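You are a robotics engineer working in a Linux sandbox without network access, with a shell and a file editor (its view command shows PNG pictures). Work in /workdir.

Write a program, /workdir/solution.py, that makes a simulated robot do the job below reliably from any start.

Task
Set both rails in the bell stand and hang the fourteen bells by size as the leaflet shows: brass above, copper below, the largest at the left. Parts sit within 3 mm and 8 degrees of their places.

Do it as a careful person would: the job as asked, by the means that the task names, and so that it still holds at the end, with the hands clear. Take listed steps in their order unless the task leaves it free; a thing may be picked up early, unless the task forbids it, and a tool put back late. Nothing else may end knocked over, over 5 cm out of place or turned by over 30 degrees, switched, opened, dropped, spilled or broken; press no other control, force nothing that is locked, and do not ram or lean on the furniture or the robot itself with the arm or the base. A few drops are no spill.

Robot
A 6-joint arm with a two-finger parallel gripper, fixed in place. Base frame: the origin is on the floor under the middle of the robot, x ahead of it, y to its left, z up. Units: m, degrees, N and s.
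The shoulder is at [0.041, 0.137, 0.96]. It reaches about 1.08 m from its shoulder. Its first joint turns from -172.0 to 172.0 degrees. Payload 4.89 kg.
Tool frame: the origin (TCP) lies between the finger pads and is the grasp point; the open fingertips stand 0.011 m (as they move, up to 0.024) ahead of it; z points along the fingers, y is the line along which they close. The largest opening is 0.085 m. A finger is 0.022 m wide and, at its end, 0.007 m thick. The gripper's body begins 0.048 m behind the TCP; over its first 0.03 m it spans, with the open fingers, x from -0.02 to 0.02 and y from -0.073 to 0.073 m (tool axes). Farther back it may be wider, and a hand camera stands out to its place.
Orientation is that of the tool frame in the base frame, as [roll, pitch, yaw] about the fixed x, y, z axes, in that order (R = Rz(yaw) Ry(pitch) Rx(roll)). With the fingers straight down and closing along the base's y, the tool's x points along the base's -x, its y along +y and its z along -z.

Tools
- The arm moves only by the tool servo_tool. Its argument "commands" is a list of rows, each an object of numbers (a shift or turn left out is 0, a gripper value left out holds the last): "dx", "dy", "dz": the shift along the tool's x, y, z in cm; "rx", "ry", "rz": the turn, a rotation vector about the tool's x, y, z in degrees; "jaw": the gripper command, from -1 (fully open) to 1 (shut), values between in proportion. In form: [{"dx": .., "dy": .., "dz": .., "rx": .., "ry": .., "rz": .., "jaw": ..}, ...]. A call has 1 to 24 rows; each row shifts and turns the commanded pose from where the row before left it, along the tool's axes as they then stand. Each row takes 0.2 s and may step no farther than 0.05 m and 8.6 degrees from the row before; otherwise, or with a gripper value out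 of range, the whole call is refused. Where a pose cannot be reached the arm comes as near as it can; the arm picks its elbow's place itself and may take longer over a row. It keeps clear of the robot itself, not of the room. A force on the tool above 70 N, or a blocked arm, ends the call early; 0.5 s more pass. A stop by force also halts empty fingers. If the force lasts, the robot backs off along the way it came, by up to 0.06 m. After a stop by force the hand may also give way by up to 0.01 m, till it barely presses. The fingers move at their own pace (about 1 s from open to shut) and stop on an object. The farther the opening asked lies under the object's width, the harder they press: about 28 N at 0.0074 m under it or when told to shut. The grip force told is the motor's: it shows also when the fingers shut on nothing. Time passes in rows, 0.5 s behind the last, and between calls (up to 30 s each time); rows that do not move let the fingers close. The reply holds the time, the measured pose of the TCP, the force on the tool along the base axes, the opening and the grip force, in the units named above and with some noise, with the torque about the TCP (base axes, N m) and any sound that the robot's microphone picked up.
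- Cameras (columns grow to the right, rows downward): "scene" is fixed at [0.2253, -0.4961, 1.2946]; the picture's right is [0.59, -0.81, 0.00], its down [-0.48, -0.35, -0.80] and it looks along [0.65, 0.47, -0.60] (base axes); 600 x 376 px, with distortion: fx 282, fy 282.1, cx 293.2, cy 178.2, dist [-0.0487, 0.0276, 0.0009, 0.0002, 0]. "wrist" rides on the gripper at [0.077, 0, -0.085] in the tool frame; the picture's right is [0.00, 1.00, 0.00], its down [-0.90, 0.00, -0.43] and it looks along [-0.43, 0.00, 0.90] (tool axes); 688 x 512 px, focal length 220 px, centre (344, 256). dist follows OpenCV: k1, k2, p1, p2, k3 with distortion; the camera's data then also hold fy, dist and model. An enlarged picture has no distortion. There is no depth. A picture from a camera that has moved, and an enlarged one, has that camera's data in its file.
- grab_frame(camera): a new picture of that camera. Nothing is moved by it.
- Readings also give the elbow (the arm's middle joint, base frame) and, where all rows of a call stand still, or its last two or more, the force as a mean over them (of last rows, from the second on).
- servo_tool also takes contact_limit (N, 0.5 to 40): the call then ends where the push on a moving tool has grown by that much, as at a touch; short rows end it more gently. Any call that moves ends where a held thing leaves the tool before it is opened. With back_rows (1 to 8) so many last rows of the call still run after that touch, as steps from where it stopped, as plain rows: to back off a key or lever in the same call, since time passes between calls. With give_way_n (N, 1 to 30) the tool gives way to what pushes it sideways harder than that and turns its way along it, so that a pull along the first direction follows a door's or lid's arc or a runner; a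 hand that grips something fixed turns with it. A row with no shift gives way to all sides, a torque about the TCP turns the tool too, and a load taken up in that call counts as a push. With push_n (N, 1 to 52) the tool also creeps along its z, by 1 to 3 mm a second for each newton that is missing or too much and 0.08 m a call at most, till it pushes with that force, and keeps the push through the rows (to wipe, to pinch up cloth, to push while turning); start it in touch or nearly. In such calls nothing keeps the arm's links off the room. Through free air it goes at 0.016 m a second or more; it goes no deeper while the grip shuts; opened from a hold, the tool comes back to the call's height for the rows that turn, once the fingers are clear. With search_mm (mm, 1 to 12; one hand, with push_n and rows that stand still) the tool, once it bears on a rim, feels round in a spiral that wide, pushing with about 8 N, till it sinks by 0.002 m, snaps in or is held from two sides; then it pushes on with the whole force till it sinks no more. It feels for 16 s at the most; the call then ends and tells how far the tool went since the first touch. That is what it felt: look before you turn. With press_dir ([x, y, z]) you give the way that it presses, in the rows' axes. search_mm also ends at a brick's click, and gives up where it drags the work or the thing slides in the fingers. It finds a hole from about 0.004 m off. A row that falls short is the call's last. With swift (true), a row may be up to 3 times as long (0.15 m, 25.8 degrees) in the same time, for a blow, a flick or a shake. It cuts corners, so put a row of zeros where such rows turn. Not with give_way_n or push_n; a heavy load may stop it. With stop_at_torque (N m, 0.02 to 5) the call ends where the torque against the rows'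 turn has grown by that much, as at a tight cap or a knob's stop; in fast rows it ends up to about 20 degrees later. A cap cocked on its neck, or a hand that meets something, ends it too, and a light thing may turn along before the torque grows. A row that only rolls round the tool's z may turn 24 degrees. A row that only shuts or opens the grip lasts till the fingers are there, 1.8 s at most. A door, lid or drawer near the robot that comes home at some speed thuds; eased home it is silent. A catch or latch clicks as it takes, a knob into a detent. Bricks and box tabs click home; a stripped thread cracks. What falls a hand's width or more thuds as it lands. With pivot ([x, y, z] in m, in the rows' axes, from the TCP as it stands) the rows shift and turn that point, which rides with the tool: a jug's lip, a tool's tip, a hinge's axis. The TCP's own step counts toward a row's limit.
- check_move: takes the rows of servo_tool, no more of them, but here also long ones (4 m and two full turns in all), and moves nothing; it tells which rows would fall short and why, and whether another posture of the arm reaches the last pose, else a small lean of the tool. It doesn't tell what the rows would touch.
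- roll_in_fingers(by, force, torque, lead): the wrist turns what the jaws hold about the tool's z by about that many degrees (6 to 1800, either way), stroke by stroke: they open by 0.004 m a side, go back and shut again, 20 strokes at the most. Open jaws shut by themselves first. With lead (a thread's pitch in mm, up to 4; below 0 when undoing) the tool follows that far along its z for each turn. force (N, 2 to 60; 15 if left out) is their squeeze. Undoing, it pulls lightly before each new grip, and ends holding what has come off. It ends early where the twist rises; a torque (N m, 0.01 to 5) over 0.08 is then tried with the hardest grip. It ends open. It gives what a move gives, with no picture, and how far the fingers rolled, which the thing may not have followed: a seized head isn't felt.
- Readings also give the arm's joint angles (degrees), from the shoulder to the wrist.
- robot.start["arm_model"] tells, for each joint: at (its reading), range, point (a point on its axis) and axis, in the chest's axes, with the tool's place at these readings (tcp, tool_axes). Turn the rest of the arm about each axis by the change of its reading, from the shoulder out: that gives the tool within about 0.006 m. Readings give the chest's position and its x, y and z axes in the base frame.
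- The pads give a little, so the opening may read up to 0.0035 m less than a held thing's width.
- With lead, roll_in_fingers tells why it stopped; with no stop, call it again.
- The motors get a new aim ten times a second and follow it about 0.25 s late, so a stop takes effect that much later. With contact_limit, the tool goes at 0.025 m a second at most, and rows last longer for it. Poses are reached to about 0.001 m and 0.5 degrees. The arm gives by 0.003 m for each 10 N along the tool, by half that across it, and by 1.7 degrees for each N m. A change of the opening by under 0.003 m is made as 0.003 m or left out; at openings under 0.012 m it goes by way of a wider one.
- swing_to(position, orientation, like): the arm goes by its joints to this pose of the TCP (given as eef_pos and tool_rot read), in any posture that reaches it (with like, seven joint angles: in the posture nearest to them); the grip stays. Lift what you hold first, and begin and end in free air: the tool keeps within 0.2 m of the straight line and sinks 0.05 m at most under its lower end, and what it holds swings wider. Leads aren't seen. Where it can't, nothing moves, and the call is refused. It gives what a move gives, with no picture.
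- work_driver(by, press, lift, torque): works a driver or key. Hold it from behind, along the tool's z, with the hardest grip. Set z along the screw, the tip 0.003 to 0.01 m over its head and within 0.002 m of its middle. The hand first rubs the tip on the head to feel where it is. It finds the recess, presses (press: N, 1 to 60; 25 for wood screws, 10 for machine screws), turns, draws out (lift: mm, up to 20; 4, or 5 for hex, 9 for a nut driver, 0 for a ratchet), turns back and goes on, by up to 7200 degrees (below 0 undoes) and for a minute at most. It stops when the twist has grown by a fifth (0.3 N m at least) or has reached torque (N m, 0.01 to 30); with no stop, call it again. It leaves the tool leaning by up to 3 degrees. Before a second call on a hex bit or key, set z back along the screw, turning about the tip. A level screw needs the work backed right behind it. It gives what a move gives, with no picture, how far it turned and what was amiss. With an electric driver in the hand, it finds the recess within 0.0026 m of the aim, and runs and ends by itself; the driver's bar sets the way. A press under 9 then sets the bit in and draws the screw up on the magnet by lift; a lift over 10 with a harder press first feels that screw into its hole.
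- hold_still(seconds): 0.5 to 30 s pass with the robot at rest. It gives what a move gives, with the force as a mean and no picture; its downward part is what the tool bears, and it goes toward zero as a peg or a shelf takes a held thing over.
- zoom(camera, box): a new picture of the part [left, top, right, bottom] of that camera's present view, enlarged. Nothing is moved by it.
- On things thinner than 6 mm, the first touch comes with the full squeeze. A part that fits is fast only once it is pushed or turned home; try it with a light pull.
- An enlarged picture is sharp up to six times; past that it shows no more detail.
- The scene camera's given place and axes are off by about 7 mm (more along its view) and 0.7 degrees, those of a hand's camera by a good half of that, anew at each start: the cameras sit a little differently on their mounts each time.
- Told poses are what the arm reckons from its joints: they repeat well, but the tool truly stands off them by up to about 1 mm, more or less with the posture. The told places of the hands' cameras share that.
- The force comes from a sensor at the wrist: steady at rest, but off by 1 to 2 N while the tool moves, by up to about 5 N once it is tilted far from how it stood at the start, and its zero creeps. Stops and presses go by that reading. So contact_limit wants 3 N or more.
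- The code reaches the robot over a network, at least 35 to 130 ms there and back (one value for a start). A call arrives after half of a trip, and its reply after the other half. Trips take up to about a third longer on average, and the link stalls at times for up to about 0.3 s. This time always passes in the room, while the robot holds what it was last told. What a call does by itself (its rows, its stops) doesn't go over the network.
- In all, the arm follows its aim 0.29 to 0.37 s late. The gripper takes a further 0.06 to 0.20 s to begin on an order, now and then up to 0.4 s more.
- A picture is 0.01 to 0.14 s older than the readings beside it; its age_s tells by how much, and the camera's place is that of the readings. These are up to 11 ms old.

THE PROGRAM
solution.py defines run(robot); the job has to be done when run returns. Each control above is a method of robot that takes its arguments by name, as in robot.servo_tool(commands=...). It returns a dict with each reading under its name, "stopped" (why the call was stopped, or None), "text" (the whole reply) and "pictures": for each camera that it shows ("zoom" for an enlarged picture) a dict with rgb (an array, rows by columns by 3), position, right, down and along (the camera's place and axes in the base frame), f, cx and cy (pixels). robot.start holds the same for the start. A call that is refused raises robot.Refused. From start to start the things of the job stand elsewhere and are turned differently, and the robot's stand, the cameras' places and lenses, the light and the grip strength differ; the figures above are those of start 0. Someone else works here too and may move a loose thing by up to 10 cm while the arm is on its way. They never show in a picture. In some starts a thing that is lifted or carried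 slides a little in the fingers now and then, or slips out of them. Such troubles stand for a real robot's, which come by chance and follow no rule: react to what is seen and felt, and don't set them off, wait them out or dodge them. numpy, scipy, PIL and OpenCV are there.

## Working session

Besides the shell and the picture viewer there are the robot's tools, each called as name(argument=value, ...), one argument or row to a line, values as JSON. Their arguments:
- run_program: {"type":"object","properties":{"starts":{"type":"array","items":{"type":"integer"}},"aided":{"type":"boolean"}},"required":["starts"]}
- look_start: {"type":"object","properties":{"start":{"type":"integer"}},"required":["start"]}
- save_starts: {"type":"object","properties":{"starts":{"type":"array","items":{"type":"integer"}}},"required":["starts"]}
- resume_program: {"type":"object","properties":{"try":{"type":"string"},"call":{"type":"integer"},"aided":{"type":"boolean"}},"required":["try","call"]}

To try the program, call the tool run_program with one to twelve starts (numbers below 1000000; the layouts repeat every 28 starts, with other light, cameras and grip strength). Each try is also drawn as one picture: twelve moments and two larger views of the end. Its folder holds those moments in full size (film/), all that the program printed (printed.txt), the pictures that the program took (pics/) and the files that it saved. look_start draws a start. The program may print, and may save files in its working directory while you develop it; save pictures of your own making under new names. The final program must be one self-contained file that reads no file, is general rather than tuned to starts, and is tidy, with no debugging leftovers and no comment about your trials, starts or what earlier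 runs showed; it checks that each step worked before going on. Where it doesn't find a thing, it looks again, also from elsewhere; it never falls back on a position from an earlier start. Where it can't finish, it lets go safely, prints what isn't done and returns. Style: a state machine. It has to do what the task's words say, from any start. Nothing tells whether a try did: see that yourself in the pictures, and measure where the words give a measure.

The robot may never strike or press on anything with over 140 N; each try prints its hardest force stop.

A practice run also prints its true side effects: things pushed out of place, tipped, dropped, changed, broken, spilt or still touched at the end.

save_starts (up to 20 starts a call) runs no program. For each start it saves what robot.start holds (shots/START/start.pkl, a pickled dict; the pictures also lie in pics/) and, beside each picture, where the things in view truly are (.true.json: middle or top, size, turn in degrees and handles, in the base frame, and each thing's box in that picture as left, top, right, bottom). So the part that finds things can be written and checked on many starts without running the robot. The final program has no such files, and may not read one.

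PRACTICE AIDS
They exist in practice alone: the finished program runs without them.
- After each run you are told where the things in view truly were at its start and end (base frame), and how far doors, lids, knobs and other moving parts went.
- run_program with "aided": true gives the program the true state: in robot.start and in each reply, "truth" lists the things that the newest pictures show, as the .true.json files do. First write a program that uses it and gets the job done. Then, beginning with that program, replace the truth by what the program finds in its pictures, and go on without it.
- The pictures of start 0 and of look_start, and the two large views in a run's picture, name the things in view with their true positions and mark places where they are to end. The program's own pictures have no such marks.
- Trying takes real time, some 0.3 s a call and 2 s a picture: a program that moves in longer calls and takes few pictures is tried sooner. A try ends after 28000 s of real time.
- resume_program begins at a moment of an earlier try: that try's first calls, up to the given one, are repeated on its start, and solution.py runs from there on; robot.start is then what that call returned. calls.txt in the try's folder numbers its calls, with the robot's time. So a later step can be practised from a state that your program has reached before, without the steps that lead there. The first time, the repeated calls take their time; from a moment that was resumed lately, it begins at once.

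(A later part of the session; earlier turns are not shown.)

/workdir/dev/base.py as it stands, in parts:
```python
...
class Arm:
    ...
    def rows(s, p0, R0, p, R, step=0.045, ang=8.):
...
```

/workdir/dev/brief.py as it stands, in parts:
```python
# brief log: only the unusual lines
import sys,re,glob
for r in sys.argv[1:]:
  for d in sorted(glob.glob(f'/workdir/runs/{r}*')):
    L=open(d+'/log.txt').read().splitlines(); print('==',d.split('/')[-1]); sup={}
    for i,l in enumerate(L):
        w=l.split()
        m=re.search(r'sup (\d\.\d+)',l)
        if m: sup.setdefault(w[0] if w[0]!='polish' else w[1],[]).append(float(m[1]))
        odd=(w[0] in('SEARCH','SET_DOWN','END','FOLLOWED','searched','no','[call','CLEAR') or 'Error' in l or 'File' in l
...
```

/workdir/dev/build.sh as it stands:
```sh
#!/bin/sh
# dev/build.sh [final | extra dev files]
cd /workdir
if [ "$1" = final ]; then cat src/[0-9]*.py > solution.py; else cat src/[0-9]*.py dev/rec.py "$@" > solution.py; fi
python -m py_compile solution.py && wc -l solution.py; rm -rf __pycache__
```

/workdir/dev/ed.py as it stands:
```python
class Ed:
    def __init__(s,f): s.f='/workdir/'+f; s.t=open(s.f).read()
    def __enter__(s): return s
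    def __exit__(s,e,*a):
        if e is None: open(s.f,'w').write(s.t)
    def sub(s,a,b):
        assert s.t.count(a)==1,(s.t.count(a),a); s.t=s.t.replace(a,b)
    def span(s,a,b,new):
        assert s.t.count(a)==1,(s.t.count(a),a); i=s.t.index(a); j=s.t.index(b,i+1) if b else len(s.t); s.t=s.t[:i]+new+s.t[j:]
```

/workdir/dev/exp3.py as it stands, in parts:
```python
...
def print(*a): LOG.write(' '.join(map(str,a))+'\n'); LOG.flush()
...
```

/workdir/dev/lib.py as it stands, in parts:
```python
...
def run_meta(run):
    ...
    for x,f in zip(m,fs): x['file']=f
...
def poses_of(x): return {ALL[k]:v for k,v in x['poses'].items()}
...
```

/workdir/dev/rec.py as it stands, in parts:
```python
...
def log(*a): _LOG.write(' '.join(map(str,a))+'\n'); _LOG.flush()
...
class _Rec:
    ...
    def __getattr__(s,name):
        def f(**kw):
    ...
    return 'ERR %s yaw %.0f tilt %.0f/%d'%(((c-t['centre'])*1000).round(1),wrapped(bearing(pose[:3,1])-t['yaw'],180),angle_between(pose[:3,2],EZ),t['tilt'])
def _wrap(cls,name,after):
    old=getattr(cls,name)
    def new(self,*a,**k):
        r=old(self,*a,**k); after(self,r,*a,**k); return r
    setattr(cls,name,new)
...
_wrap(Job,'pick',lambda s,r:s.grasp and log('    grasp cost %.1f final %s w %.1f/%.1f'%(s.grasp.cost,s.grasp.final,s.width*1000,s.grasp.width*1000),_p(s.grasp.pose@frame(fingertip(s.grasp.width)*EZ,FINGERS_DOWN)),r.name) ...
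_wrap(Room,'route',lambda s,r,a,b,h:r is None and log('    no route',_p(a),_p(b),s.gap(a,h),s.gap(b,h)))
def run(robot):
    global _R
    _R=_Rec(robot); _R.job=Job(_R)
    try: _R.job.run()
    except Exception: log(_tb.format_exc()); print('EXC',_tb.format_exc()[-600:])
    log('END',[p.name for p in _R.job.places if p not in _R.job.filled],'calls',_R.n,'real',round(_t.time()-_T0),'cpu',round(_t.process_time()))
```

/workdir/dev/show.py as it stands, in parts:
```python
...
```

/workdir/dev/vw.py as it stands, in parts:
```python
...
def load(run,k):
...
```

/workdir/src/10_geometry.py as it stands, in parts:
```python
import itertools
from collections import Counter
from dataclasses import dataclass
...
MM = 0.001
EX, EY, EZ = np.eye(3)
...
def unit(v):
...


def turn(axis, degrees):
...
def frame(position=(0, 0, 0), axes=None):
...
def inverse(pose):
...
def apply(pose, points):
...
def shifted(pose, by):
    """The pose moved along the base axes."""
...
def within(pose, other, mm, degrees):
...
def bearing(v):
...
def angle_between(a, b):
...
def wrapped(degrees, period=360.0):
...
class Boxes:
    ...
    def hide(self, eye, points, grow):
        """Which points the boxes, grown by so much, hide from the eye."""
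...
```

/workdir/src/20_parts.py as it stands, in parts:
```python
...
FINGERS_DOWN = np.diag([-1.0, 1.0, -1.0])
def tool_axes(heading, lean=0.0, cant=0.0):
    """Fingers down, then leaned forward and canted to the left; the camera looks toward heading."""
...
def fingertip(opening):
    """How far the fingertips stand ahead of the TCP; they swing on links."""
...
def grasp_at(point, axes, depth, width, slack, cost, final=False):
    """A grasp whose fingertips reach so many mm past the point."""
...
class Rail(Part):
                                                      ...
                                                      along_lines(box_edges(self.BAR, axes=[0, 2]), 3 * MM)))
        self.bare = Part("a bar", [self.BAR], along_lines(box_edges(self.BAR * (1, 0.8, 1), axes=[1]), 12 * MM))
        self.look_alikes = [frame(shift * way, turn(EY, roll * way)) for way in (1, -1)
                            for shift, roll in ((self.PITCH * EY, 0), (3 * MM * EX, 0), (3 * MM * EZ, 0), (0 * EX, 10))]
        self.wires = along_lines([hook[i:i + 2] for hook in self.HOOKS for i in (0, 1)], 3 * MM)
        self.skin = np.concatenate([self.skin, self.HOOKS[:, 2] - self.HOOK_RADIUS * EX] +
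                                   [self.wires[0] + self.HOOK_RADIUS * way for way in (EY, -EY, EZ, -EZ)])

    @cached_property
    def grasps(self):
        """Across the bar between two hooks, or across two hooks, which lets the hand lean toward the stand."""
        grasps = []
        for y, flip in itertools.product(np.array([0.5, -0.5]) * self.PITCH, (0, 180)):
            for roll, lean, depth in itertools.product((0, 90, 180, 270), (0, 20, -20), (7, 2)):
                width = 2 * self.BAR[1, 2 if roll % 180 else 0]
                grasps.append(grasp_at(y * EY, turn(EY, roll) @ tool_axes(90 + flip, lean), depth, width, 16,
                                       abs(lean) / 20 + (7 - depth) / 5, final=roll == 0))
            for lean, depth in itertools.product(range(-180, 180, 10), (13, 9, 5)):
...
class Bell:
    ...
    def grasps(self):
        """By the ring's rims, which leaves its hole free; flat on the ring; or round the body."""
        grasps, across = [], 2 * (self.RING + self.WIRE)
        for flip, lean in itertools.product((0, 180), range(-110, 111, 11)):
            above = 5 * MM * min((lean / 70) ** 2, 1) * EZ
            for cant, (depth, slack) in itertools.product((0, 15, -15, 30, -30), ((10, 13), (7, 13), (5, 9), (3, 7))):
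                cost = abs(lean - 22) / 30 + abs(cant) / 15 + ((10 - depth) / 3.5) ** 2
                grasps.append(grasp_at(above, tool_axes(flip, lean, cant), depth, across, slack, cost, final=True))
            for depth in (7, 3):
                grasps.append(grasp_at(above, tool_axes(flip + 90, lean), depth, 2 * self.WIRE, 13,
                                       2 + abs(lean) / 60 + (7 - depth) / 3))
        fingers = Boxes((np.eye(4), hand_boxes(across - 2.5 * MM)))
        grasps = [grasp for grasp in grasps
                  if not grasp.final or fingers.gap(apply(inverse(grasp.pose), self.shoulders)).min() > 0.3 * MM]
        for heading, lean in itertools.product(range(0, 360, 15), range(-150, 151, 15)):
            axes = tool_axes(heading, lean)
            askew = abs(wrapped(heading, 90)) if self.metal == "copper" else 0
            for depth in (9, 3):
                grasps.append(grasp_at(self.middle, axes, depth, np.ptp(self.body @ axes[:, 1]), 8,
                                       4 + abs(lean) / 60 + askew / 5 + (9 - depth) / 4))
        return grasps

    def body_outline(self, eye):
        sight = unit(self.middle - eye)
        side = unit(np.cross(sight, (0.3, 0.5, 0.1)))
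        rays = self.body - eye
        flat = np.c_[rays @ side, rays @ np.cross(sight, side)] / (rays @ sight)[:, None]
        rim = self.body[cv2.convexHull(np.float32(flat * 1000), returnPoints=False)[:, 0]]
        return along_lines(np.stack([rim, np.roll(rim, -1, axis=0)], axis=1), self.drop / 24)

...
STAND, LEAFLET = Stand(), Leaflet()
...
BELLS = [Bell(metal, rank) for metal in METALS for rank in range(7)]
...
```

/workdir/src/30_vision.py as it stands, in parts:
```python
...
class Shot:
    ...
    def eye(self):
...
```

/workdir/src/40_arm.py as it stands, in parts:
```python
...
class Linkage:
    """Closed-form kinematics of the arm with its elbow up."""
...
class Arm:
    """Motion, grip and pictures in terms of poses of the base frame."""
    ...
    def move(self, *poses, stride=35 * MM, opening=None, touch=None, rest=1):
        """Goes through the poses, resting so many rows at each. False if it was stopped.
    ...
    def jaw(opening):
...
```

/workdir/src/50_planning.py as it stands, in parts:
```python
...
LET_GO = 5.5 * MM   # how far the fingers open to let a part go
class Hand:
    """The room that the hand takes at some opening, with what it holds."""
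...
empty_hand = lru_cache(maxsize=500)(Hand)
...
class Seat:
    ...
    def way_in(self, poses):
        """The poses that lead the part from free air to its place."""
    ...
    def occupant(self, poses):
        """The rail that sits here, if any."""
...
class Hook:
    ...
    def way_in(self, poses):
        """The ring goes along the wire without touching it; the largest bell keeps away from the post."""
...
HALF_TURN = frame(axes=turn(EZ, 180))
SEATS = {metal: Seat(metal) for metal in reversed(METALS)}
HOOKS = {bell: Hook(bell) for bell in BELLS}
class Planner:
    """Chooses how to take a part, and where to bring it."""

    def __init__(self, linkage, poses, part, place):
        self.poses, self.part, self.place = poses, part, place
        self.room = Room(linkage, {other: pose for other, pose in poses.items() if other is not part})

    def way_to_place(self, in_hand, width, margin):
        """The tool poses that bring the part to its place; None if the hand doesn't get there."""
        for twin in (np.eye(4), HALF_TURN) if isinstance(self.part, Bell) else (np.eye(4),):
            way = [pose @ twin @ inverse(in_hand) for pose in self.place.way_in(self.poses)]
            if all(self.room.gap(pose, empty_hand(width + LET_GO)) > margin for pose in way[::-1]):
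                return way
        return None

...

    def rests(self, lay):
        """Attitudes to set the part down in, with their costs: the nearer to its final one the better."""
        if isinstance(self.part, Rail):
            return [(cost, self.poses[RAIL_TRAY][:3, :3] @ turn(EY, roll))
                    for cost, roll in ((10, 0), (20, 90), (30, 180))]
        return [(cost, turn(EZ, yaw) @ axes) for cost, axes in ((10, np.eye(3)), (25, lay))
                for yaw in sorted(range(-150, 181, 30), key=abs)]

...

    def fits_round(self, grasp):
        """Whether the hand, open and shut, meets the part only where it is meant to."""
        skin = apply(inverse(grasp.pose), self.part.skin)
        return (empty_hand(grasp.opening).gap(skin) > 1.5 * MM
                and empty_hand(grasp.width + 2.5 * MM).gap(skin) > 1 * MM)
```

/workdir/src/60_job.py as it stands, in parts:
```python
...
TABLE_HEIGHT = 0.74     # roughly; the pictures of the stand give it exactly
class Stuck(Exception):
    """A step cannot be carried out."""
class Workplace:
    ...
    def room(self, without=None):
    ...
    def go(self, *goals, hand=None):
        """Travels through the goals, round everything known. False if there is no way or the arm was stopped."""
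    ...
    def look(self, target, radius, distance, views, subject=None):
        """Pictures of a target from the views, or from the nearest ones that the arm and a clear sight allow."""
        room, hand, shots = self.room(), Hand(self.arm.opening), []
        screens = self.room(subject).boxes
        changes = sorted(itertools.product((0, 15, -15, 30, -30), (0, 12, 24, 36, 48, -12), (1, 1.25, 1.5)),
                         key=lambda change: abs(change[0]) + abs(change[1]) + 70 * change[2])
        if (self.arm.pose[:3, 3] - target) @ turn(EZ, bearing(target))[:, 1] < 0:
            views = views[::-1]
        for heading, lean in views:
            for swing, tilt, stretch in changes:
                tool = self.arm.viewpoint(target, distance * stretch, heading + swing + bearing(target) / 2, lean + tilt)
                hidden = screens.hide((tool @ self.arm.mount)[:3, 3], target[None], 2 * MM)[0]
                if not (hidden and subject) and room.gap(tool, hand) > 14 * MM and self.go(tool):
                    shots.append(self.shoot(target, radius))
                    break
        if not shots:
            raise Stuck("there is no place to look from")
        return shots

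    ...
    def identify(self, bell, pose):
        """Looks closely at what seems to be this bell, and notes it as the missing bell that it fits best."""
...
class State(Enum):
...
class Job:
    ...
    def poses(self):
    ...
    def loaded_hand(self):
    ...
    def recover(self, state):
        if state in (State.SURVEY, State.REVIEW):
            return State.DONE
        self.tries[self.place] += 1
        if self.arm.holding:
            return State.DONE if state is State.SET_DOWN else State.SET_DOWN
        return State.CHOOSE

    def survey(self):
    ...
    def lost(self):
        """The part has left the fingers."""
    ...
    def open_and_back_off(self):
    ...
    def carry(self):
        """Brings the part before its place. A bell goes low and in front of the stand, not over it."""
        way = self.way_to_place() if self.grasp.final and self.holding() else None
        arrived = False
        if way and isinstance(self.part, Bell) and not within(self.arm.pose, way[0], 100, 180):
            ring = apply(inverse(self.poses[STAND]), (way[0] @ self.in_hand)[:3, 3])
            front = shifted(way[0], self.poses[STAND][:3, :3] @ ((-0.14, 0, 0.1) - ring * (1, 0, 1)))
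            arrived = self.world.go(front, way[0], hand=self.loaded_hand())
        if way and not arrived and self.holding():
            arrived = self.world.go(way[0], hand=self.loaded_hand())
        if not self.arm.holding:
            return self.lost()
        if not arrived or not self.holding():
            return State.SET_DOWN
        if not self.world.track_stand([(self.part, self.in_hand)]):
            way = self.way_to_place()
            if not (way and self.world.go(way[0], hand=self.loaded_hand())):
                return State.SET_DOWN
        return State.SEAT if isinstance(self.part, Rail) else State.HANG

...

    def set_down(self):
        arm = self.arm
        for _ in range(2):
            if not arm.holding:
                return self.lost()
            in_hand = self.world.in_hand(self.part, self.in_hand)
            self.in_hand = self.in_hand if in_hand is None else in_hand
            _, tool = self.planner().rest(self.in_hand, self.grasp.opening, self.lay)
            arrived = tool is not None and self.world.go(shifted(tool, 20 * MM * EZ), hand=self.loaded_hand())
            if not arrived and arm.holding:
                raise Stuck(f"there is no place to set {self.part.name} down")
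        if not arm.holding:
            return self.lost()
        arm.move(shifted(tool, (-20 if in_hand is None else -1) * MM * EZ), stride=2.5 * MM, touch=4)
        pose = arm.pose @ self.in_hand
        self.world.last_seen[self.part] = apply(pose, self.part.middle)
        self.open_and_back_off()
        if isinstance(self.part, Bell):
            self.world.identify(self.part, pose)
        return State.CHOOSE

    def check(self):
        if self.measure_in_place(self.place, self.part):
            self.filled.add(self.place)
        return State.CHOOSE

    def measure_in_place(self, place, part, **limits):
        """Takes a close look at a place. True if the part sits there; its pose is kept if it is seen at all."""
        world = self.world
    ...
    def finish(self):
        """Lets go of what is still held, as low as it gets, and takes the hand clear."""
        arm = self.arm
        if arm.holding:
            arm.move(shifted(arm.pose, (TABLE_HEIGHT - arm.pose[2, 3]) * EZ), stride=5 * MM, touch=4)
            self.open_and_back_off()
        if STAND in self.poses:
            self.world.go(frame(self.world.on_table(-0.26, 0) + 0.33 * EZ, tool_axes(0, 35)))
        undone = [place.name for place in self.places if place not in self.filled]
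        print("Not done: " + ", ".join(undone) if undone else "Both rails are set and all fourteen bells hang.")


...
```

```bash
cd /workdir; python dev/brief.py 012 | uniq | cut -c1-140 | head -90
```

```text
== 012_start1
[call 182 t 347.0 row 6: TOUCH [0.8273, -0.136, 0.9429] [-1.7, 1.3, 2.1] 0.0208 ]
no route (0.8376 -0.1374 0.9724 | -180 21 -1) (0.8067 -0.1225 1.0155 | 180 30 140) -1.0 0.03
no route (0.8376 -0.1374 0.9724 | -180 21 -1) (0.7906 -0.1091 1.0087 | -180 42 140) -1.0 0.03
no route (0.8376 -0.1374 0.9724 | -180 21 -1) (0.8235 -0.1365 1.0178 | -180 18 140) -1.0 0.03
no route (0.8376 -0.1374 0.9724 | -180 21 -1) (0.8036 -0.1274 1.0155 | 180 30 155) -1.0 0.03
no route (0.8376 -0.1374 0.9724 | -180 21 -1) (0.8109 -0.1186 1.0155 | 180 30 125) -1.0 0.03
no route (0.8376 -0.1374 0.9724 | -180 21 -1) (0.7815 -0.1016 1.0499 | 180 30 140) -1.0 0.03
no route (0.8376 -0.1374 0.9724 | -180 21 -1) (0.7760 -0.0970 0.9976 | -180 54 140) -1.0 0.03
no route (0.8376 -0.1374 0.9724 | -180 21 -1) (0.7846 -0.1186 1.0087 | 180 42 155) -1.0 0.03
no route (0.8376 -0.1374 0.9724 | -180 21 -1) (0.8235 -0.1365 1.0178 | 180 18 155) -1.0 0.03
no route (0.8376 -0.1374 0.9724 | -180 21 -1) (0.7989 -0.1015 1.0087 | 180 42 125) -1.0 0.03
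no route (0.8376 -0.1374 0.9724 | -180 21 -1) (0.8236 -0.1364 1.0178 | 180 18 125) -1.0 0.03
no route (0.8376 -0.1374 0.9724 | -180 21 -1) (0.7605 -0.0841 1.0355 | -180 42 140) -1.0 0.03
no route (0.8376 -0.1374 0.9724 | -180 21 -1) (0.8044 -0.1206 1.0583 | -180 18 140) -1.0 0.03
no route (0.8376 -0.1374 0.9724 | -180 21 -1) (0.8019 -0.1328 1.0155 | 180 30 170) -1.0 0.03
no route (0.8376 -0.1374 0.9724 | -180 21 -1) (0.8160 -0.1159 1.0155 | 180 30 110) -1.0 0.03
no route (0.8376 -0.1374 0.9724 | -180 21 -1) (0.7739 -0.1137 1.0499 | 180 30 155) -1.0 0.03
no route (0.8376 -0.1374 0.9724 | -180 21 -1) (0.7921 -0.0919 1.0499 | 180 30 125) -1.0 0.03
no route (0.8376 -0.1374 0.9724 | -180 21 -1) (0.7564 -0.0806 1.0844 | 180 30 140) -1.0 0.03
[call 196 t 379.9 row 18: LEFT[0.6462, -0.1301, 0.8486] [-0.7, 0.5, -0.2] 0.0 ]
SEARCH brass bell 7 call 198 t 383.7 real 455 cpu 35
searched brass bell 7 (0.6160 -0.0885 0.7501 | -171 75 54)
grasp cost 7.2 final False w 25.6/24.1 (0.0028 0.0007 -0.0223 | -180 -75 -165) CARRY
SET_DOWN brass bell 7 call 217 t 421.5 real 497 cpu 43
[call 219 t 424.3 row 10: TOUCH [0.6294, -0.0687, 0.7751] [-1.2, 0.7, 0.9] 0.0256 ]
END ['brass bell 7', 'copper bell 1', 'copper bell 2', 'copper bell 3', 'copper bell 4', 'copper bell 5', 'copper bell 6', 'copper bell 7'] 
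   sup min/med: find_stand 0.66/0.66 confirm 0.70/0.77 track_stand 0.62/0.66 measure_rail 0.64/0.70 measure_bell 0.67/0.74
== 012_start21
[call 163 t 317.9 row 6: TOUCH [0.8043, -0.117, 0.9397] [1.3, 1.1, 1.0] 0.0208 ]
grasp cost 0.0 final True w 20.8/21.2 (0.0037 0.0000 -0.0088 | 0 -22 0) CHOOSE
SEARCH brass bell 6 call 172 t 333.1 real 402 cpu 38
searched brass bell 6 (0.6837 0.2370 0.7846 | 0 -0 79)
[call 189 t 362.5 row 6: TOUCH [0.8059, -0.1731, 0.9394] [1.4, 0.5, 1.1] 0.0208 ]
END [] calls 359 real 756 cpu 48
   sup min/med: find_stand 0.64/0.64 confirm 0.12/0.69 track_stand 0.60/0.66 measure_rail 0.61/0.70 measure_bell 0.55/0.66
== 012_start23
on_table the stand 0.39 (0.8833 0.0890 0.7396 | -0 0 -2)
grasp cost 3.0 final True w 59.2/58.6 (-0.0226 0.0280 -0.0142 | 0 -20 0) CARRY
grasp cost 4.0 final True w 21.1/21.2 (-0.0019 -0.0023 -0.0035 | 32 -19 169) CARRY
SET_DOWN brass bell 3 call 119 t 225.6 real 284 cpu 33
[call 164 t 313.6 row 6: TOUCH [0.9062, 0.0831, 0.9391] [-0.8, 0.2, 1.3] 0.0208 ]
END [] calls 370 real 763 cpu 47
   sup min/med: find_stand 0.63/0.63 confirm 0.59/0.67 track_stand 0.59/0.63 measure_rail 0.61/0.70 measure_bell 0.54/0.65
== 012_start6
[call 44 t 89.8 row 8: LEFT[0.6472, 0.033, 0.8178] [-2.0, 1.6, 0.9] 0.0 ]
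grasp cost 0.0 final True w 15.9/15.8 (0.0000 0.0280 -0.0070 | 0 0 90) CHOOSE
SEARCH a rail call 46 t 93.5 real 122 cpu 27
searched a rail (0.6613 0.0053 0.7695 | -0 0 -4)
grasp cost 3.0 final True w 58.8/58.6 (-0.0226 0.0280 -0.0142 | 0 -20 0) CARRY
[call 82 t 162.1 row 10: TOUCH [0.9072, 0.0674, 0.9591] [-1.1, 0.7, -0.2] 0.0588 ]
[call 84 t 164.5 row 3: TOUCH [0.9068, 0.0675, 0.959] [-1.4, 0.7, -0.6] 0.0588 ]
[call 100 t 193.8 row 8: LEFT[0.7872, 0.4562, 0.8514] [-0.8, 0.7, -0.5] 0.0 ]
grasp cost 0.0 final True w 20.8/21.2 (0.0037 0.0000 -0.0088 | 0 -22 0) CHOOSE
SEARCH brass bell 1 call 102 t 198.1 real 239 cpu 34
searched brass bell 1 (0.7894 0.4541 0.8057 | 3 -10 73)
[call 140 t 271.3 row 9: LEFT[0.739, 0.1508, 0.8739] [-2.0, 0.8, 1.0] 0.0 ]
SEARCH brass bell 2 call 142 t 275.4 real 327 cpu 45
searched brass bell 2 (0.8019 0.1100 0.7461 | -135 65 151)
SEARCH brass bell 2 call 154 t 293.3 real 351 cpu 51
searched brass bell 2 (0.8017 0.1100 0.7464 | -135 65 151)
grasp cost 2.4 final False w 3.6/3.4 (-0.0000 -0.0026 -0.0060 | 0 -22 -90) CARRY
SET_DOWN brass bell 3 call 172 t 330.8 real 393 cpu 58
[call 178 t 342.8 row 10: TOUCH [0.7235, 0.0714, 0.8115] [0.6, -0.7, 1.1] 0.0036 ]
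[call 229 t 436.3 row 15: LEFT[0.7755, -0.0159, 0.8863] [-1.6, 1.0, 1.2] 0.0 ]
SEARCH brass bell 5 call 231 t 440.2 real 511 cpu 62
SEARCH brass bell 5 call 237 t 447.7 real 542 cpu 83
searched brass bell 5 (0.6857 -0.0216 0.7507 | 163 72 -9)
[call 254 t 506.1 row 3: LEFT[0.6955, -0.0168, 0.7746] [-4.2, 2.8, 5.7] 0.0 ]
grasp cost 6.5 final False w 0.0/32.3 (0.0026 0.0000 -0.0287 | 0 -60 0) CHOOSE
SEARCH brass bell 5 call 256 t 509.8 real 601 cpu 95
searched brass bell 5 (0.7083 -0.0273 0.7516 | -136 68 63)
[call 275 t 555.2 row 3: TOUCH [0.7195, -0.0236, 0.7779] [-3.6, 2.9, 2.7] 0.0036 ]
grasp cost 6.5 final False w 17.6/32.2 (0.0025 0.0007 -0.0287 | 0 -60 15) CHOOSE
SEARCH brass bell 2 call 443 t 871.4 real 959 cpu 110
searched brass bell 2 (0.8019 0.1101 0.7461 | -135 66 150)
SEARCH brass bell 2 call 455 t 891.7 real 984 cpu 118
searched brass bell 2 (0.8019 0.1101 0.7461 | -136 66 150)
SEARCH brass bell 2 call 467 t 933.0 real 1042 cpu 145
searched brass bell 2 (0.8019 0.1101 0.7463 | -135 66 150)
SEARCH brass bell 5 call 479 t 956.4 real 1070 cpu 154
searched brass bell 5 (0.7299 -0.0288 0.7518 | 129 -67 -79)
grasp cost 7.2 final False w 22.8/32.2 (-0.0028 -0.0007 -0.0264 | -180 75 -165) CARRY
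SET_DOWN brass bell 5 call 497 t 997.1 real 1114 cpu 163
[call 502 t 1003.4 row 11: TOUCH [0.7239, 0.0146, 0.7769] [1.0, -1.1, 0.5] 0.0228 ]
[call 516 t 1033.4 row 3: LEFT[0.7215, 0.0103, 0.7729] [-1.6, 1.6, 2.7] 0.0 ]
grasp cost 6.5 final False w 0.0/32.3 (0.0026 0.0000 -0.0287 | 0 -60 0) CHOOSE
SEARCH brass bell 5 call 518 t 1037.1 real 1158 cpu 166
searched brass bell 5 (0.7288 0.0180 0.7517 | -131 68 97)
grasp cost 7.2 final False w 22.0/32.2 (0.0028 0.0007 -0.0264 | -180 -75 -165) CARRY
```

```bash
cd /workdir; awk '/^SEARCH brass bell 5 call 231/{f=1} f&&n++<16' runs/012_start6/log.txt | cut -c1-150; python dev/show.py 012_start6 150 152 154 248 250 252
```

```text
SEARCH brass bell 5 call 231 t 440.2 real 511 cpu 62
    polish note_fallen_bell 237 brass bell 5 sup 0.51 (0.6859 -0.0215 0.7497 | 53 77 -116) ERR [ 0.7  0.2 -7.3] yaw 6 tilt 82/107
SEARCH brass bell 5 call 237 t 447.7 real 542 cpu 83
    polish note_fallen_bell 243 brass bell 5 sup 0.55 (0.6856 -0.0213 0.7515 | 161 73 -13) ERR [ 0.1 -0.5  0.6] yaw -1 tilt 106/107
    polish identify 249 brass bell 5 sup 0.74 (0.6857 -0.0216 0.7507 | 163 72 -9) ERR [-0.  -0.6  0.2] yaw 0 tilt 107/107
    searched brass bell 5 (0.6857 -0.0216 0.7507 | 163 72 -9)
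PICK brass bell 5 call 249 t 491.5 real 586 cpu 94
    confirm 252 brass bell 5 sup 0.76 [-0.2 0.2 -0.1 | 0.0 -0.1 -0.2] ERR [-0.2 -0.4  0.1] yaw 0 tilt 108/107
   [call 254 t 506.1 stopped in row 3: the held thing left the tool;   [0.6955, -0.0168, 0.7746] [-4.2, 2.8, 5.7] 0.0 ]
    grasp cost 6.5 final False w 0.0/32.3 (0.0026 0.0000 -0.0287 | 0 -60 0) CHOOSE
SEARCH brass bell 5 call 256 t 509.8 real 601 cpu 95
    polish note_fallen_bell 263 brass bell 5 sup 0.58 (0.7084 -0.0268 0.7523 | 137 -68 -118) ERR [ 0.4 -0.6  1.4] yaw -1 tilt 106/105
    polish identify 269 brass bell 5 sup 0.73 (0.7083 -0.0273 0.7516 | -136 68 63) ERR [ 0.2 -0.9  0.6] yaw -0 tilt 106/105
    searched brass bell 5 (0.7083 -0.0273 0.7516 | -136 68 63)
PICK brass bell 5 call 269 t 537.0 real 630 cpu 103
    confirm 272 brass bell 5 sup 0.77 [-0.1 0.1 -0.2 | -0.0 -0.2 -0.5] ERR [ 0.1 -1.   0.5] yaw -1 tilt 106/105
```

View /tmp/v.png

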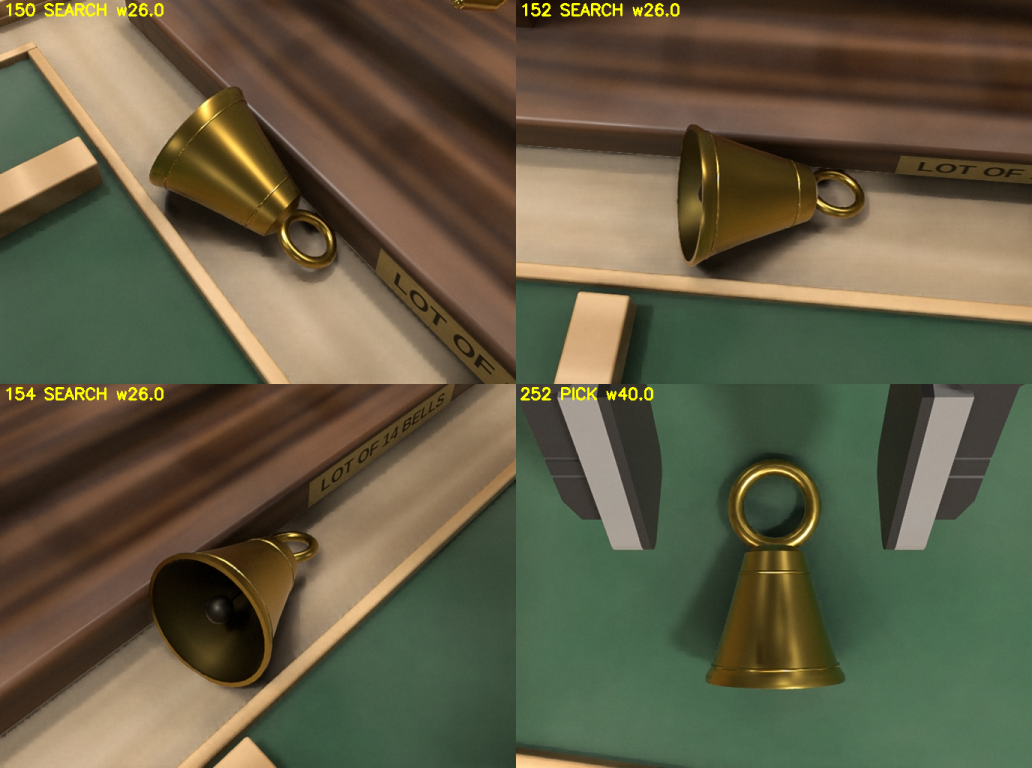

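```bash
cd /workdir; PYTHONPATH=dev python - <<'EOF'
from ed import Ed
with Ed('src/10_geometry.py') as e:
    e.sub("import itertools\n","import heapq\nimport itertools\n")
with Ed('src/20_parts.py') as e:
    e.sub('''        """By the ring's rims, which leaves its hole free; flat on the ring; or round the body."""
        grasps, across''','''        return self.ring_grasps() + self.body_grasps()

    def ring_grasps(self):
        """By the ring's rims, which leaves its hole free for the hook, or flat on the ring."""
        grasps, across''')
    e.span('''        grasps = [grasp for grasp in grasps
''','    def body_outline','''        return [grasp for grasp in grasps
                if not grasp.final or fingers.gap(apply(inverse(grasp.pose), self.shoulders)).min() > 0.3 * MM]

    def body_grasps(self):
        """Across the lip, or round the flanks, down which a cone is apt to slide."""
        grasps, lip, cone = [], (1 * MM - self.drop) * EZ, self.metal == "brass"
        for heading, lean in itertools.product(range(0, 360, 15), range(-180, 180, 15)):
            axes = tool_axes(heading, lean)
            width = np.ptp(self.body @ axes[:, 1])
            cost = abs(lean) / 90 + (0 if cone else abs(wrapped(heading, 90)) / 4)
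            for aside, (depth, slack) in itertools.product((0, 5, -5), ((8, 10), (5, 8), (2, 5))):
                grasps.append(grasp_at(lip + aside * MM * axes[:, 0], axes, depth, width, slack,
                                       2 + cost + abs(aside) / 10 + ((8 - depth) / 3) ** 2))
            for depth in (9, 3):
                grasps.append(grasp_at(self.middle, axes, depth, width, 8, (12 if cone else 4) + cost + (9 - depth) / 3))
        return grasps

''')
with Ed('src/50_planning.py') as e:
    e.span('''        for twin in (np.eye(4), HALF_TURN) if''','    @cached_property\n    def spots','''        way = [pose @ inverse(in_hand) for pose in self.place.way_in(self.poses)]
        if isinstance(self.part, Bell) and way[0][0, 0] > 0:
            way = [pose @ in_hand @ HALF_TURN @ inverse(in_hand) for pose in way]
        hand = empty_hand(width + LET_GO)
        return way if all(self.room.gap(pose, hand) > margin for pose in way[::-1]) else None

''')
    e.span('    def rests(self','    def fits_round','''    def rests(self, in_hand, lay):
        """Attitudes to set the part down in, with their costs.

        A bell that is not tilted much rights itself; one that has to lie is laid with its ring toward the robot.
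        """
        if isinstance(self.part, Rail):
            axes = self.poses[STAND][:3, :3]
            return [(cost + yaw / 20, axes @ turn(EZ, yaw) @ turn(EY, roll))
                    for cost, roll in ((0, 0), (3, 30), (3, -30), (10, 90)) for yaw in (0, 180)]
        yaws = range(-150, 181, 30)
        return ([(abs(tilt) / 8, turn(EZ, yaw) @ turn(in_hand[1, :3], tilt))
                 for tilt in (0, 12, -12, 24, -24) for yaw in yaws] +
                [(7 + abs(yaw) / 30, turn(EZ, 180 + yaw - bearing(lay[:, 2])) @ lay) for yaw in yaws])

    def rest(self, in_hand, opening, lay):
        """The cost and the tool pose of the best way to set the part down; lay is an attitude it may lie in."""
        options, hand = [], Hand(opening, self.part, in_hand)
        for cost, axes in self.rests(in_hand, lay):
            tool = frame(-axes @ self.part.middle, axes) @ inverse(in_hand)
            if tool[2, 2] < -0.42:
                lowest = apply(tool, hand.points)[:, 2].min()
                options.append((cost + (1 - tool[1, 1]) / 4, shifted(tool, (0.5 * MM - lowest) * EZ)))
        for (cost, tool), spot in itertools.product(sorted(options, key=lambda option: option[0]), self.spots):
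            tool = shifted(tool, spot)
            if self.room.gap(tool, empty_hand(opening)) > 0 and self.room.gap(shifted(tool, 0.02 * EZ), hand) > 6 * MM:
                return cost, tool
        return np.inf, None

    def grasps(self, failed):
        """The grasps that can be made, the best first. Tool poses like the failed ones count as worse."""
        pose = self.poses[self.part]

        def to_take(grasp):
            tool = pose @ grasp.pose
            gap = self.room.gap(tool, empty_hand(grasp.opening)) if tool[2, 2] < -0.2 else 0
            if gap < 0.5 * MM or not self.fits_round(grasp):
                return np.inf
            return max(4 - gap / MM, 0) / 2 + 8 * sum(within(tool, other, 8, 25) for other in failed)

        def to_bring(grasp):
            in_hand = inverse(grasp.pose)
            if grasp.final and self.way_to_place(in_hand, grasp.width, 1.5 * MM):
                return 0
            return self.DETOUR * grasp.final + self.rest(in_hand, grasp.width + LET_GO, pose[:3, :3])[0]

        grasps, stages = self.part.grasps, (to_take, to_bring)
        queue = sorted((grasp.cost + self.DETOUR * (not grasp.final), index, 0) for index, grasp in enumerate(grasps))
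        while queue and queue[0][0] < np.inf:
            cost, index, stage = heapq.heappop(queue)
            if stage == len(stages):
                yield grasps[index]
            else:
                heapq.heappush(queue, (cost + stages[stage](grasps[index]), index, stage + 1))

''')
    e.sub('''    """Chooses how to take a part, and where to bring it."""
''','''    """Chooses how to take a part, and where to bring it."""

    DETOUR = 10     # the cost of having to set the part down and take it anew
''')
with Ed('src/60_job.py') as e:
    e.sub('''                hidden = screens.hide((tool @ self.arm.mount)[:3, 3], target[None], 2 * MM)[0]
''','''                eye = (tool @ self.arm.mount)[:3, 3]
                hidden = screens.hide(eye, (target + 15 * MM * unit(eye - target))[None], 2 * MM)[0]
''')
    e.sub('''self.poses[STAND][:3, :3] @ ((-0.14, 0, 0.1) - ring * (1, 0, 1)))''','''self.poses[STAND][:3, :3] @ ((-0.17, 0, self.part.drop + 0.034) - ring * (1, 0, 1)))''')
    e.sub('''        if self.arm.holding:
            return State.DONE if state is State.SET_DOWN else State.SET_DOWN
        return State.CHOOSE
''','''        if self.arm.holding:
            return self.lower_and_let_go(self.arm.pose[2, 3] - TABLE_HEIGHT) if state is State.SET_DOWN else State.SET_DOWN
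        return State.CHOOSE
''')
    e.span('    def set_down(self):','    def check(self)','''    def set_down(self):
        """Brings the part over a free spot of a tray, corrects for any slip on the way, and lowers it."""
        arm = self.arm
        for _ in range(2):
            if not arm.holding:
                return self.lost()
            in_hand = self.world.in_hand(self.part, self.in_hand)
            self.in_hand = self.in_hand if in_hand is None else in_hand
            planner = self.planner()
            for lay in (self.lay, (arm.pose @ self.in_hand)[:3, :3]):
                _, tool = planner.rest(self.in_hand, arm.opening + LET_GO, lay)
                if tool is not None and (self.world.go(shifted(tool, 20 * MM * EZ), hand=self.loaded_hand())
                                         or not arm.holding):
                    break
            else:
                raise Stuck(f"there is no free spot to set {self.part.name} down")
        return self.lower_and_let_go((40 if in_hand is None else 21.5) * MM) if arm.holding else self.lost()

    def lower_and_let_go(self, depth):
        self.arm.move(shifted(self.arm.pose, -depth * EZ), stride=2.5 * MM, touch=4)
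        pose = self.arm.pose @ self.in_hand
        self.world.last_seen[self.part] = apply(pose, self.part.middle)
        self.open_and_back_off()
        if isinstance(self.part, Bell):
            self.world.identify(self.part, pose)
        return State.CHOOSE

''')
    e.span('''        """Lets go of what is still held''','        if STAND in self.poses','''        """Takes the hand clear, and tells what is left undone."""
''')
with Ed('dev/rec.py') as e:
    e.sub("r is None and log('    no route'","r is None and _once(_R.n) and log('    no route'")
    e.sub("def _wrap(cls","_seen=set()\ndef _once(k): return k not in _seen and not _seen.add(k)\ndef _wrap(cls")
    e.sub("def run(robot):","_wrap(Job,'recover',lambda s,r,st:log('    STUCK',st.name,_sys.exc_info()[1]))\ndef run(robot):")
with Ed('dev/brief.py') as e: e.sub("'CLEAR'","'CLEAR','STUCK','DROP'")
EOF
cat > dev/drop.py <<'EOF'

# ---- development: drops each part once on purpose
import random as _rnd
_P_RAIL,_P_BELL=0.35,0.6
_dropped=set()
def _servo(s,**kw):
    j=s.job; rows=kw['commands']; f=_Rec.__getattr__(s,'servo_tool')
    if s.tag=='CARRY' and j.part not in _dropped and len(rows)>6 and j.arm.holding:
        _dropped.add(j.part)
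        if _rnd.random()<(_P_RAIL if isinstance(j.part,Rail) else _P_BELL): s.at=_rnd.randrange(1,len(rows)+(6 if len(rows)==24 else 0))
    at=s.__dict__.get('at')
    if at is not None and s.tag=='CARRY':
        if at<len(rows) or len(rows)<24:
            at=min(at,len(rows)-1); s.at=None; rows=[dict(r) for r in rows[:at+3]]; rows[at]['jaw']=Arm.jaw(j.arm.opening+0.008)
            out=f(commands=rows); out['stopped']='dropped'; log('    DROP',j.part.name,(apply(inverse(j.poses[STAND]),out['eef_pos'])*1000).round()); return out
        s.at-=24
    elif at is not None: s.at=None
    return f(**kw)
_Rec.servo_tool=_servo
EOF
cat > dev/t23.py <<'EOF'
# plan for the part of a recorded picture: t23.py run call start [poseargs]
exec(open('/workdir/dev/lib.py').read())
def desc(g): 
    P=g.pose@frame(fingertip(g.width)*EZ,FINGERS_DOWN); return 'cost %.1f final %s w %.1f at %s rot %s'%(g.cost,g.final,g.width*1000,(P[:3,3]*1000).round(1),Rotation.from_matrix(P[:3,:3]).as_euler('xyz',degrees=True).round())
def plan(P,part,start,n=3):
    L=Linkage(pickle.load(open(f'/workdir/shots/{start}/start.pkl','rb')))
    pl=Planner(L,P,part,HOOKS[part] if isinstance(part,Bell) else [s for s in SEATS.values() if not s.occupant(P)][0]); t=time.time()
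    for g in itertools.islice(pl.grasps([]),n):
        tool=P[part]@g.pose; c,r=pl.rest(inverse(g.pose),g.width+LET_GO,P[part][:3,:3])
        print('  ',desc(g),'gap %.1f'%(1000*pl.room.gap(tool,Hand(g.opening))),'lean %.0f'%angle_between(tool[:3,2],-EZ),'rest %.1f'%c,'t %.1f'%(time.time()-t))
    print('  total %.1f'%(time.time()-t)); return pl
if __name__=='__main__':
    m=run_meta('012_start6')
    P=poses_of([x for x in m if x['call']==252][0]); plan(P,BELLS[4],6)
    P=poses_of([x for x in m if x['call']==272][0]); plan(P,BELLS[4],6)
    P=poses_of([x for x in m if x['call']==154][0]); P[BELLS[1]]=frame((0.8019,0.11,0.7461),Rotation.from_euler('xyz',(-135,65,151),degrees=True).as_matrix()); plan(P,BELLS[1],6)
EOF
python dev/t23.py
```

```text
   cost 3.0 final False w 32.3 at [  2.1   0.  -49.1] rot [  0. -45.   0.] gap 6.2 lean 63 rest 0.0 t 0.4
   cost 3.2 final False w 32.3 at [  4.4   0.  -48.2] rot [  0. -60.   0.] gap 6.0 lean 48 rest 0.0 t 0.4
   cost 3.2 final False w 32.2 at [  4.3  -1.1 -48.2] rot [  0. -60. -15.] gap 4.1 lean 48 rest 0.0 t 0.5
  total 0.5
   cost 2.7 final False w 32.2 at [  6.7   1.8 -43.9] rot [  0. -60.  15.] gap 4.5 lean 46 rest 0.0 t 0.2
   cost 2.7 final False w 32.2 at [  6.7   1.8 -43.9] rot [   0.   60. -165.] gap 4.5 lean 46 rest 0.2 t 0.3
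   cost 3.0 final False w 32.2 at [  2.    0.5 -49.1] rot [ -0. -45.  15.] gap 4.9 lean 61 rest 0.0 t 0.3
  total 0.3
   cost 7.3 final False w 44.4 at [  0.6   0.3 -56.6] rot [  0. -75.  30.] gap 1.1 lean 34 rest 1.5 t 1.3
   cost 7.3 final False w 44.4 at [  0.6   0.3 -56.6] rot [  -0.   75. -150.] gap 1.1 lean 34 rest 1.6 t 1.4
   cost 7.8 final False w 44.4 at [ -0.7  -0.4 -46. ] rot [180.  60.  30.] gap 2.8 lean 17 rest 7.0 t 1.6
  total 1.6
```

```bash
cd /workdir; PYTHONPATH=dev python - <<'EOF'
from ed import Ed
with Ed('src/60_job.py') as e:
    e.sub("self.lower_and_let_go((40 if in_hand is None else 21.5) * MM)","self.lower_and_let_go(40 * MM)")
with Ed('src/50_planning.py') as e:
    e.sub("            return max(4 - gap / MM, 0) / 2 + 8 * sum(within(tool, other, 8, 25) for other in failed)",
          "            tight, slanted = max(4 - gap / MM, 0) / 2, 2 * (1 + tool[2, 2])\n            return tight + slanted + 8 * sum(within(tool, other, 8, 25) for other in failed)")
EOF
dev/build.sh dev/drop.py
```

```text
1877 solution.py
```

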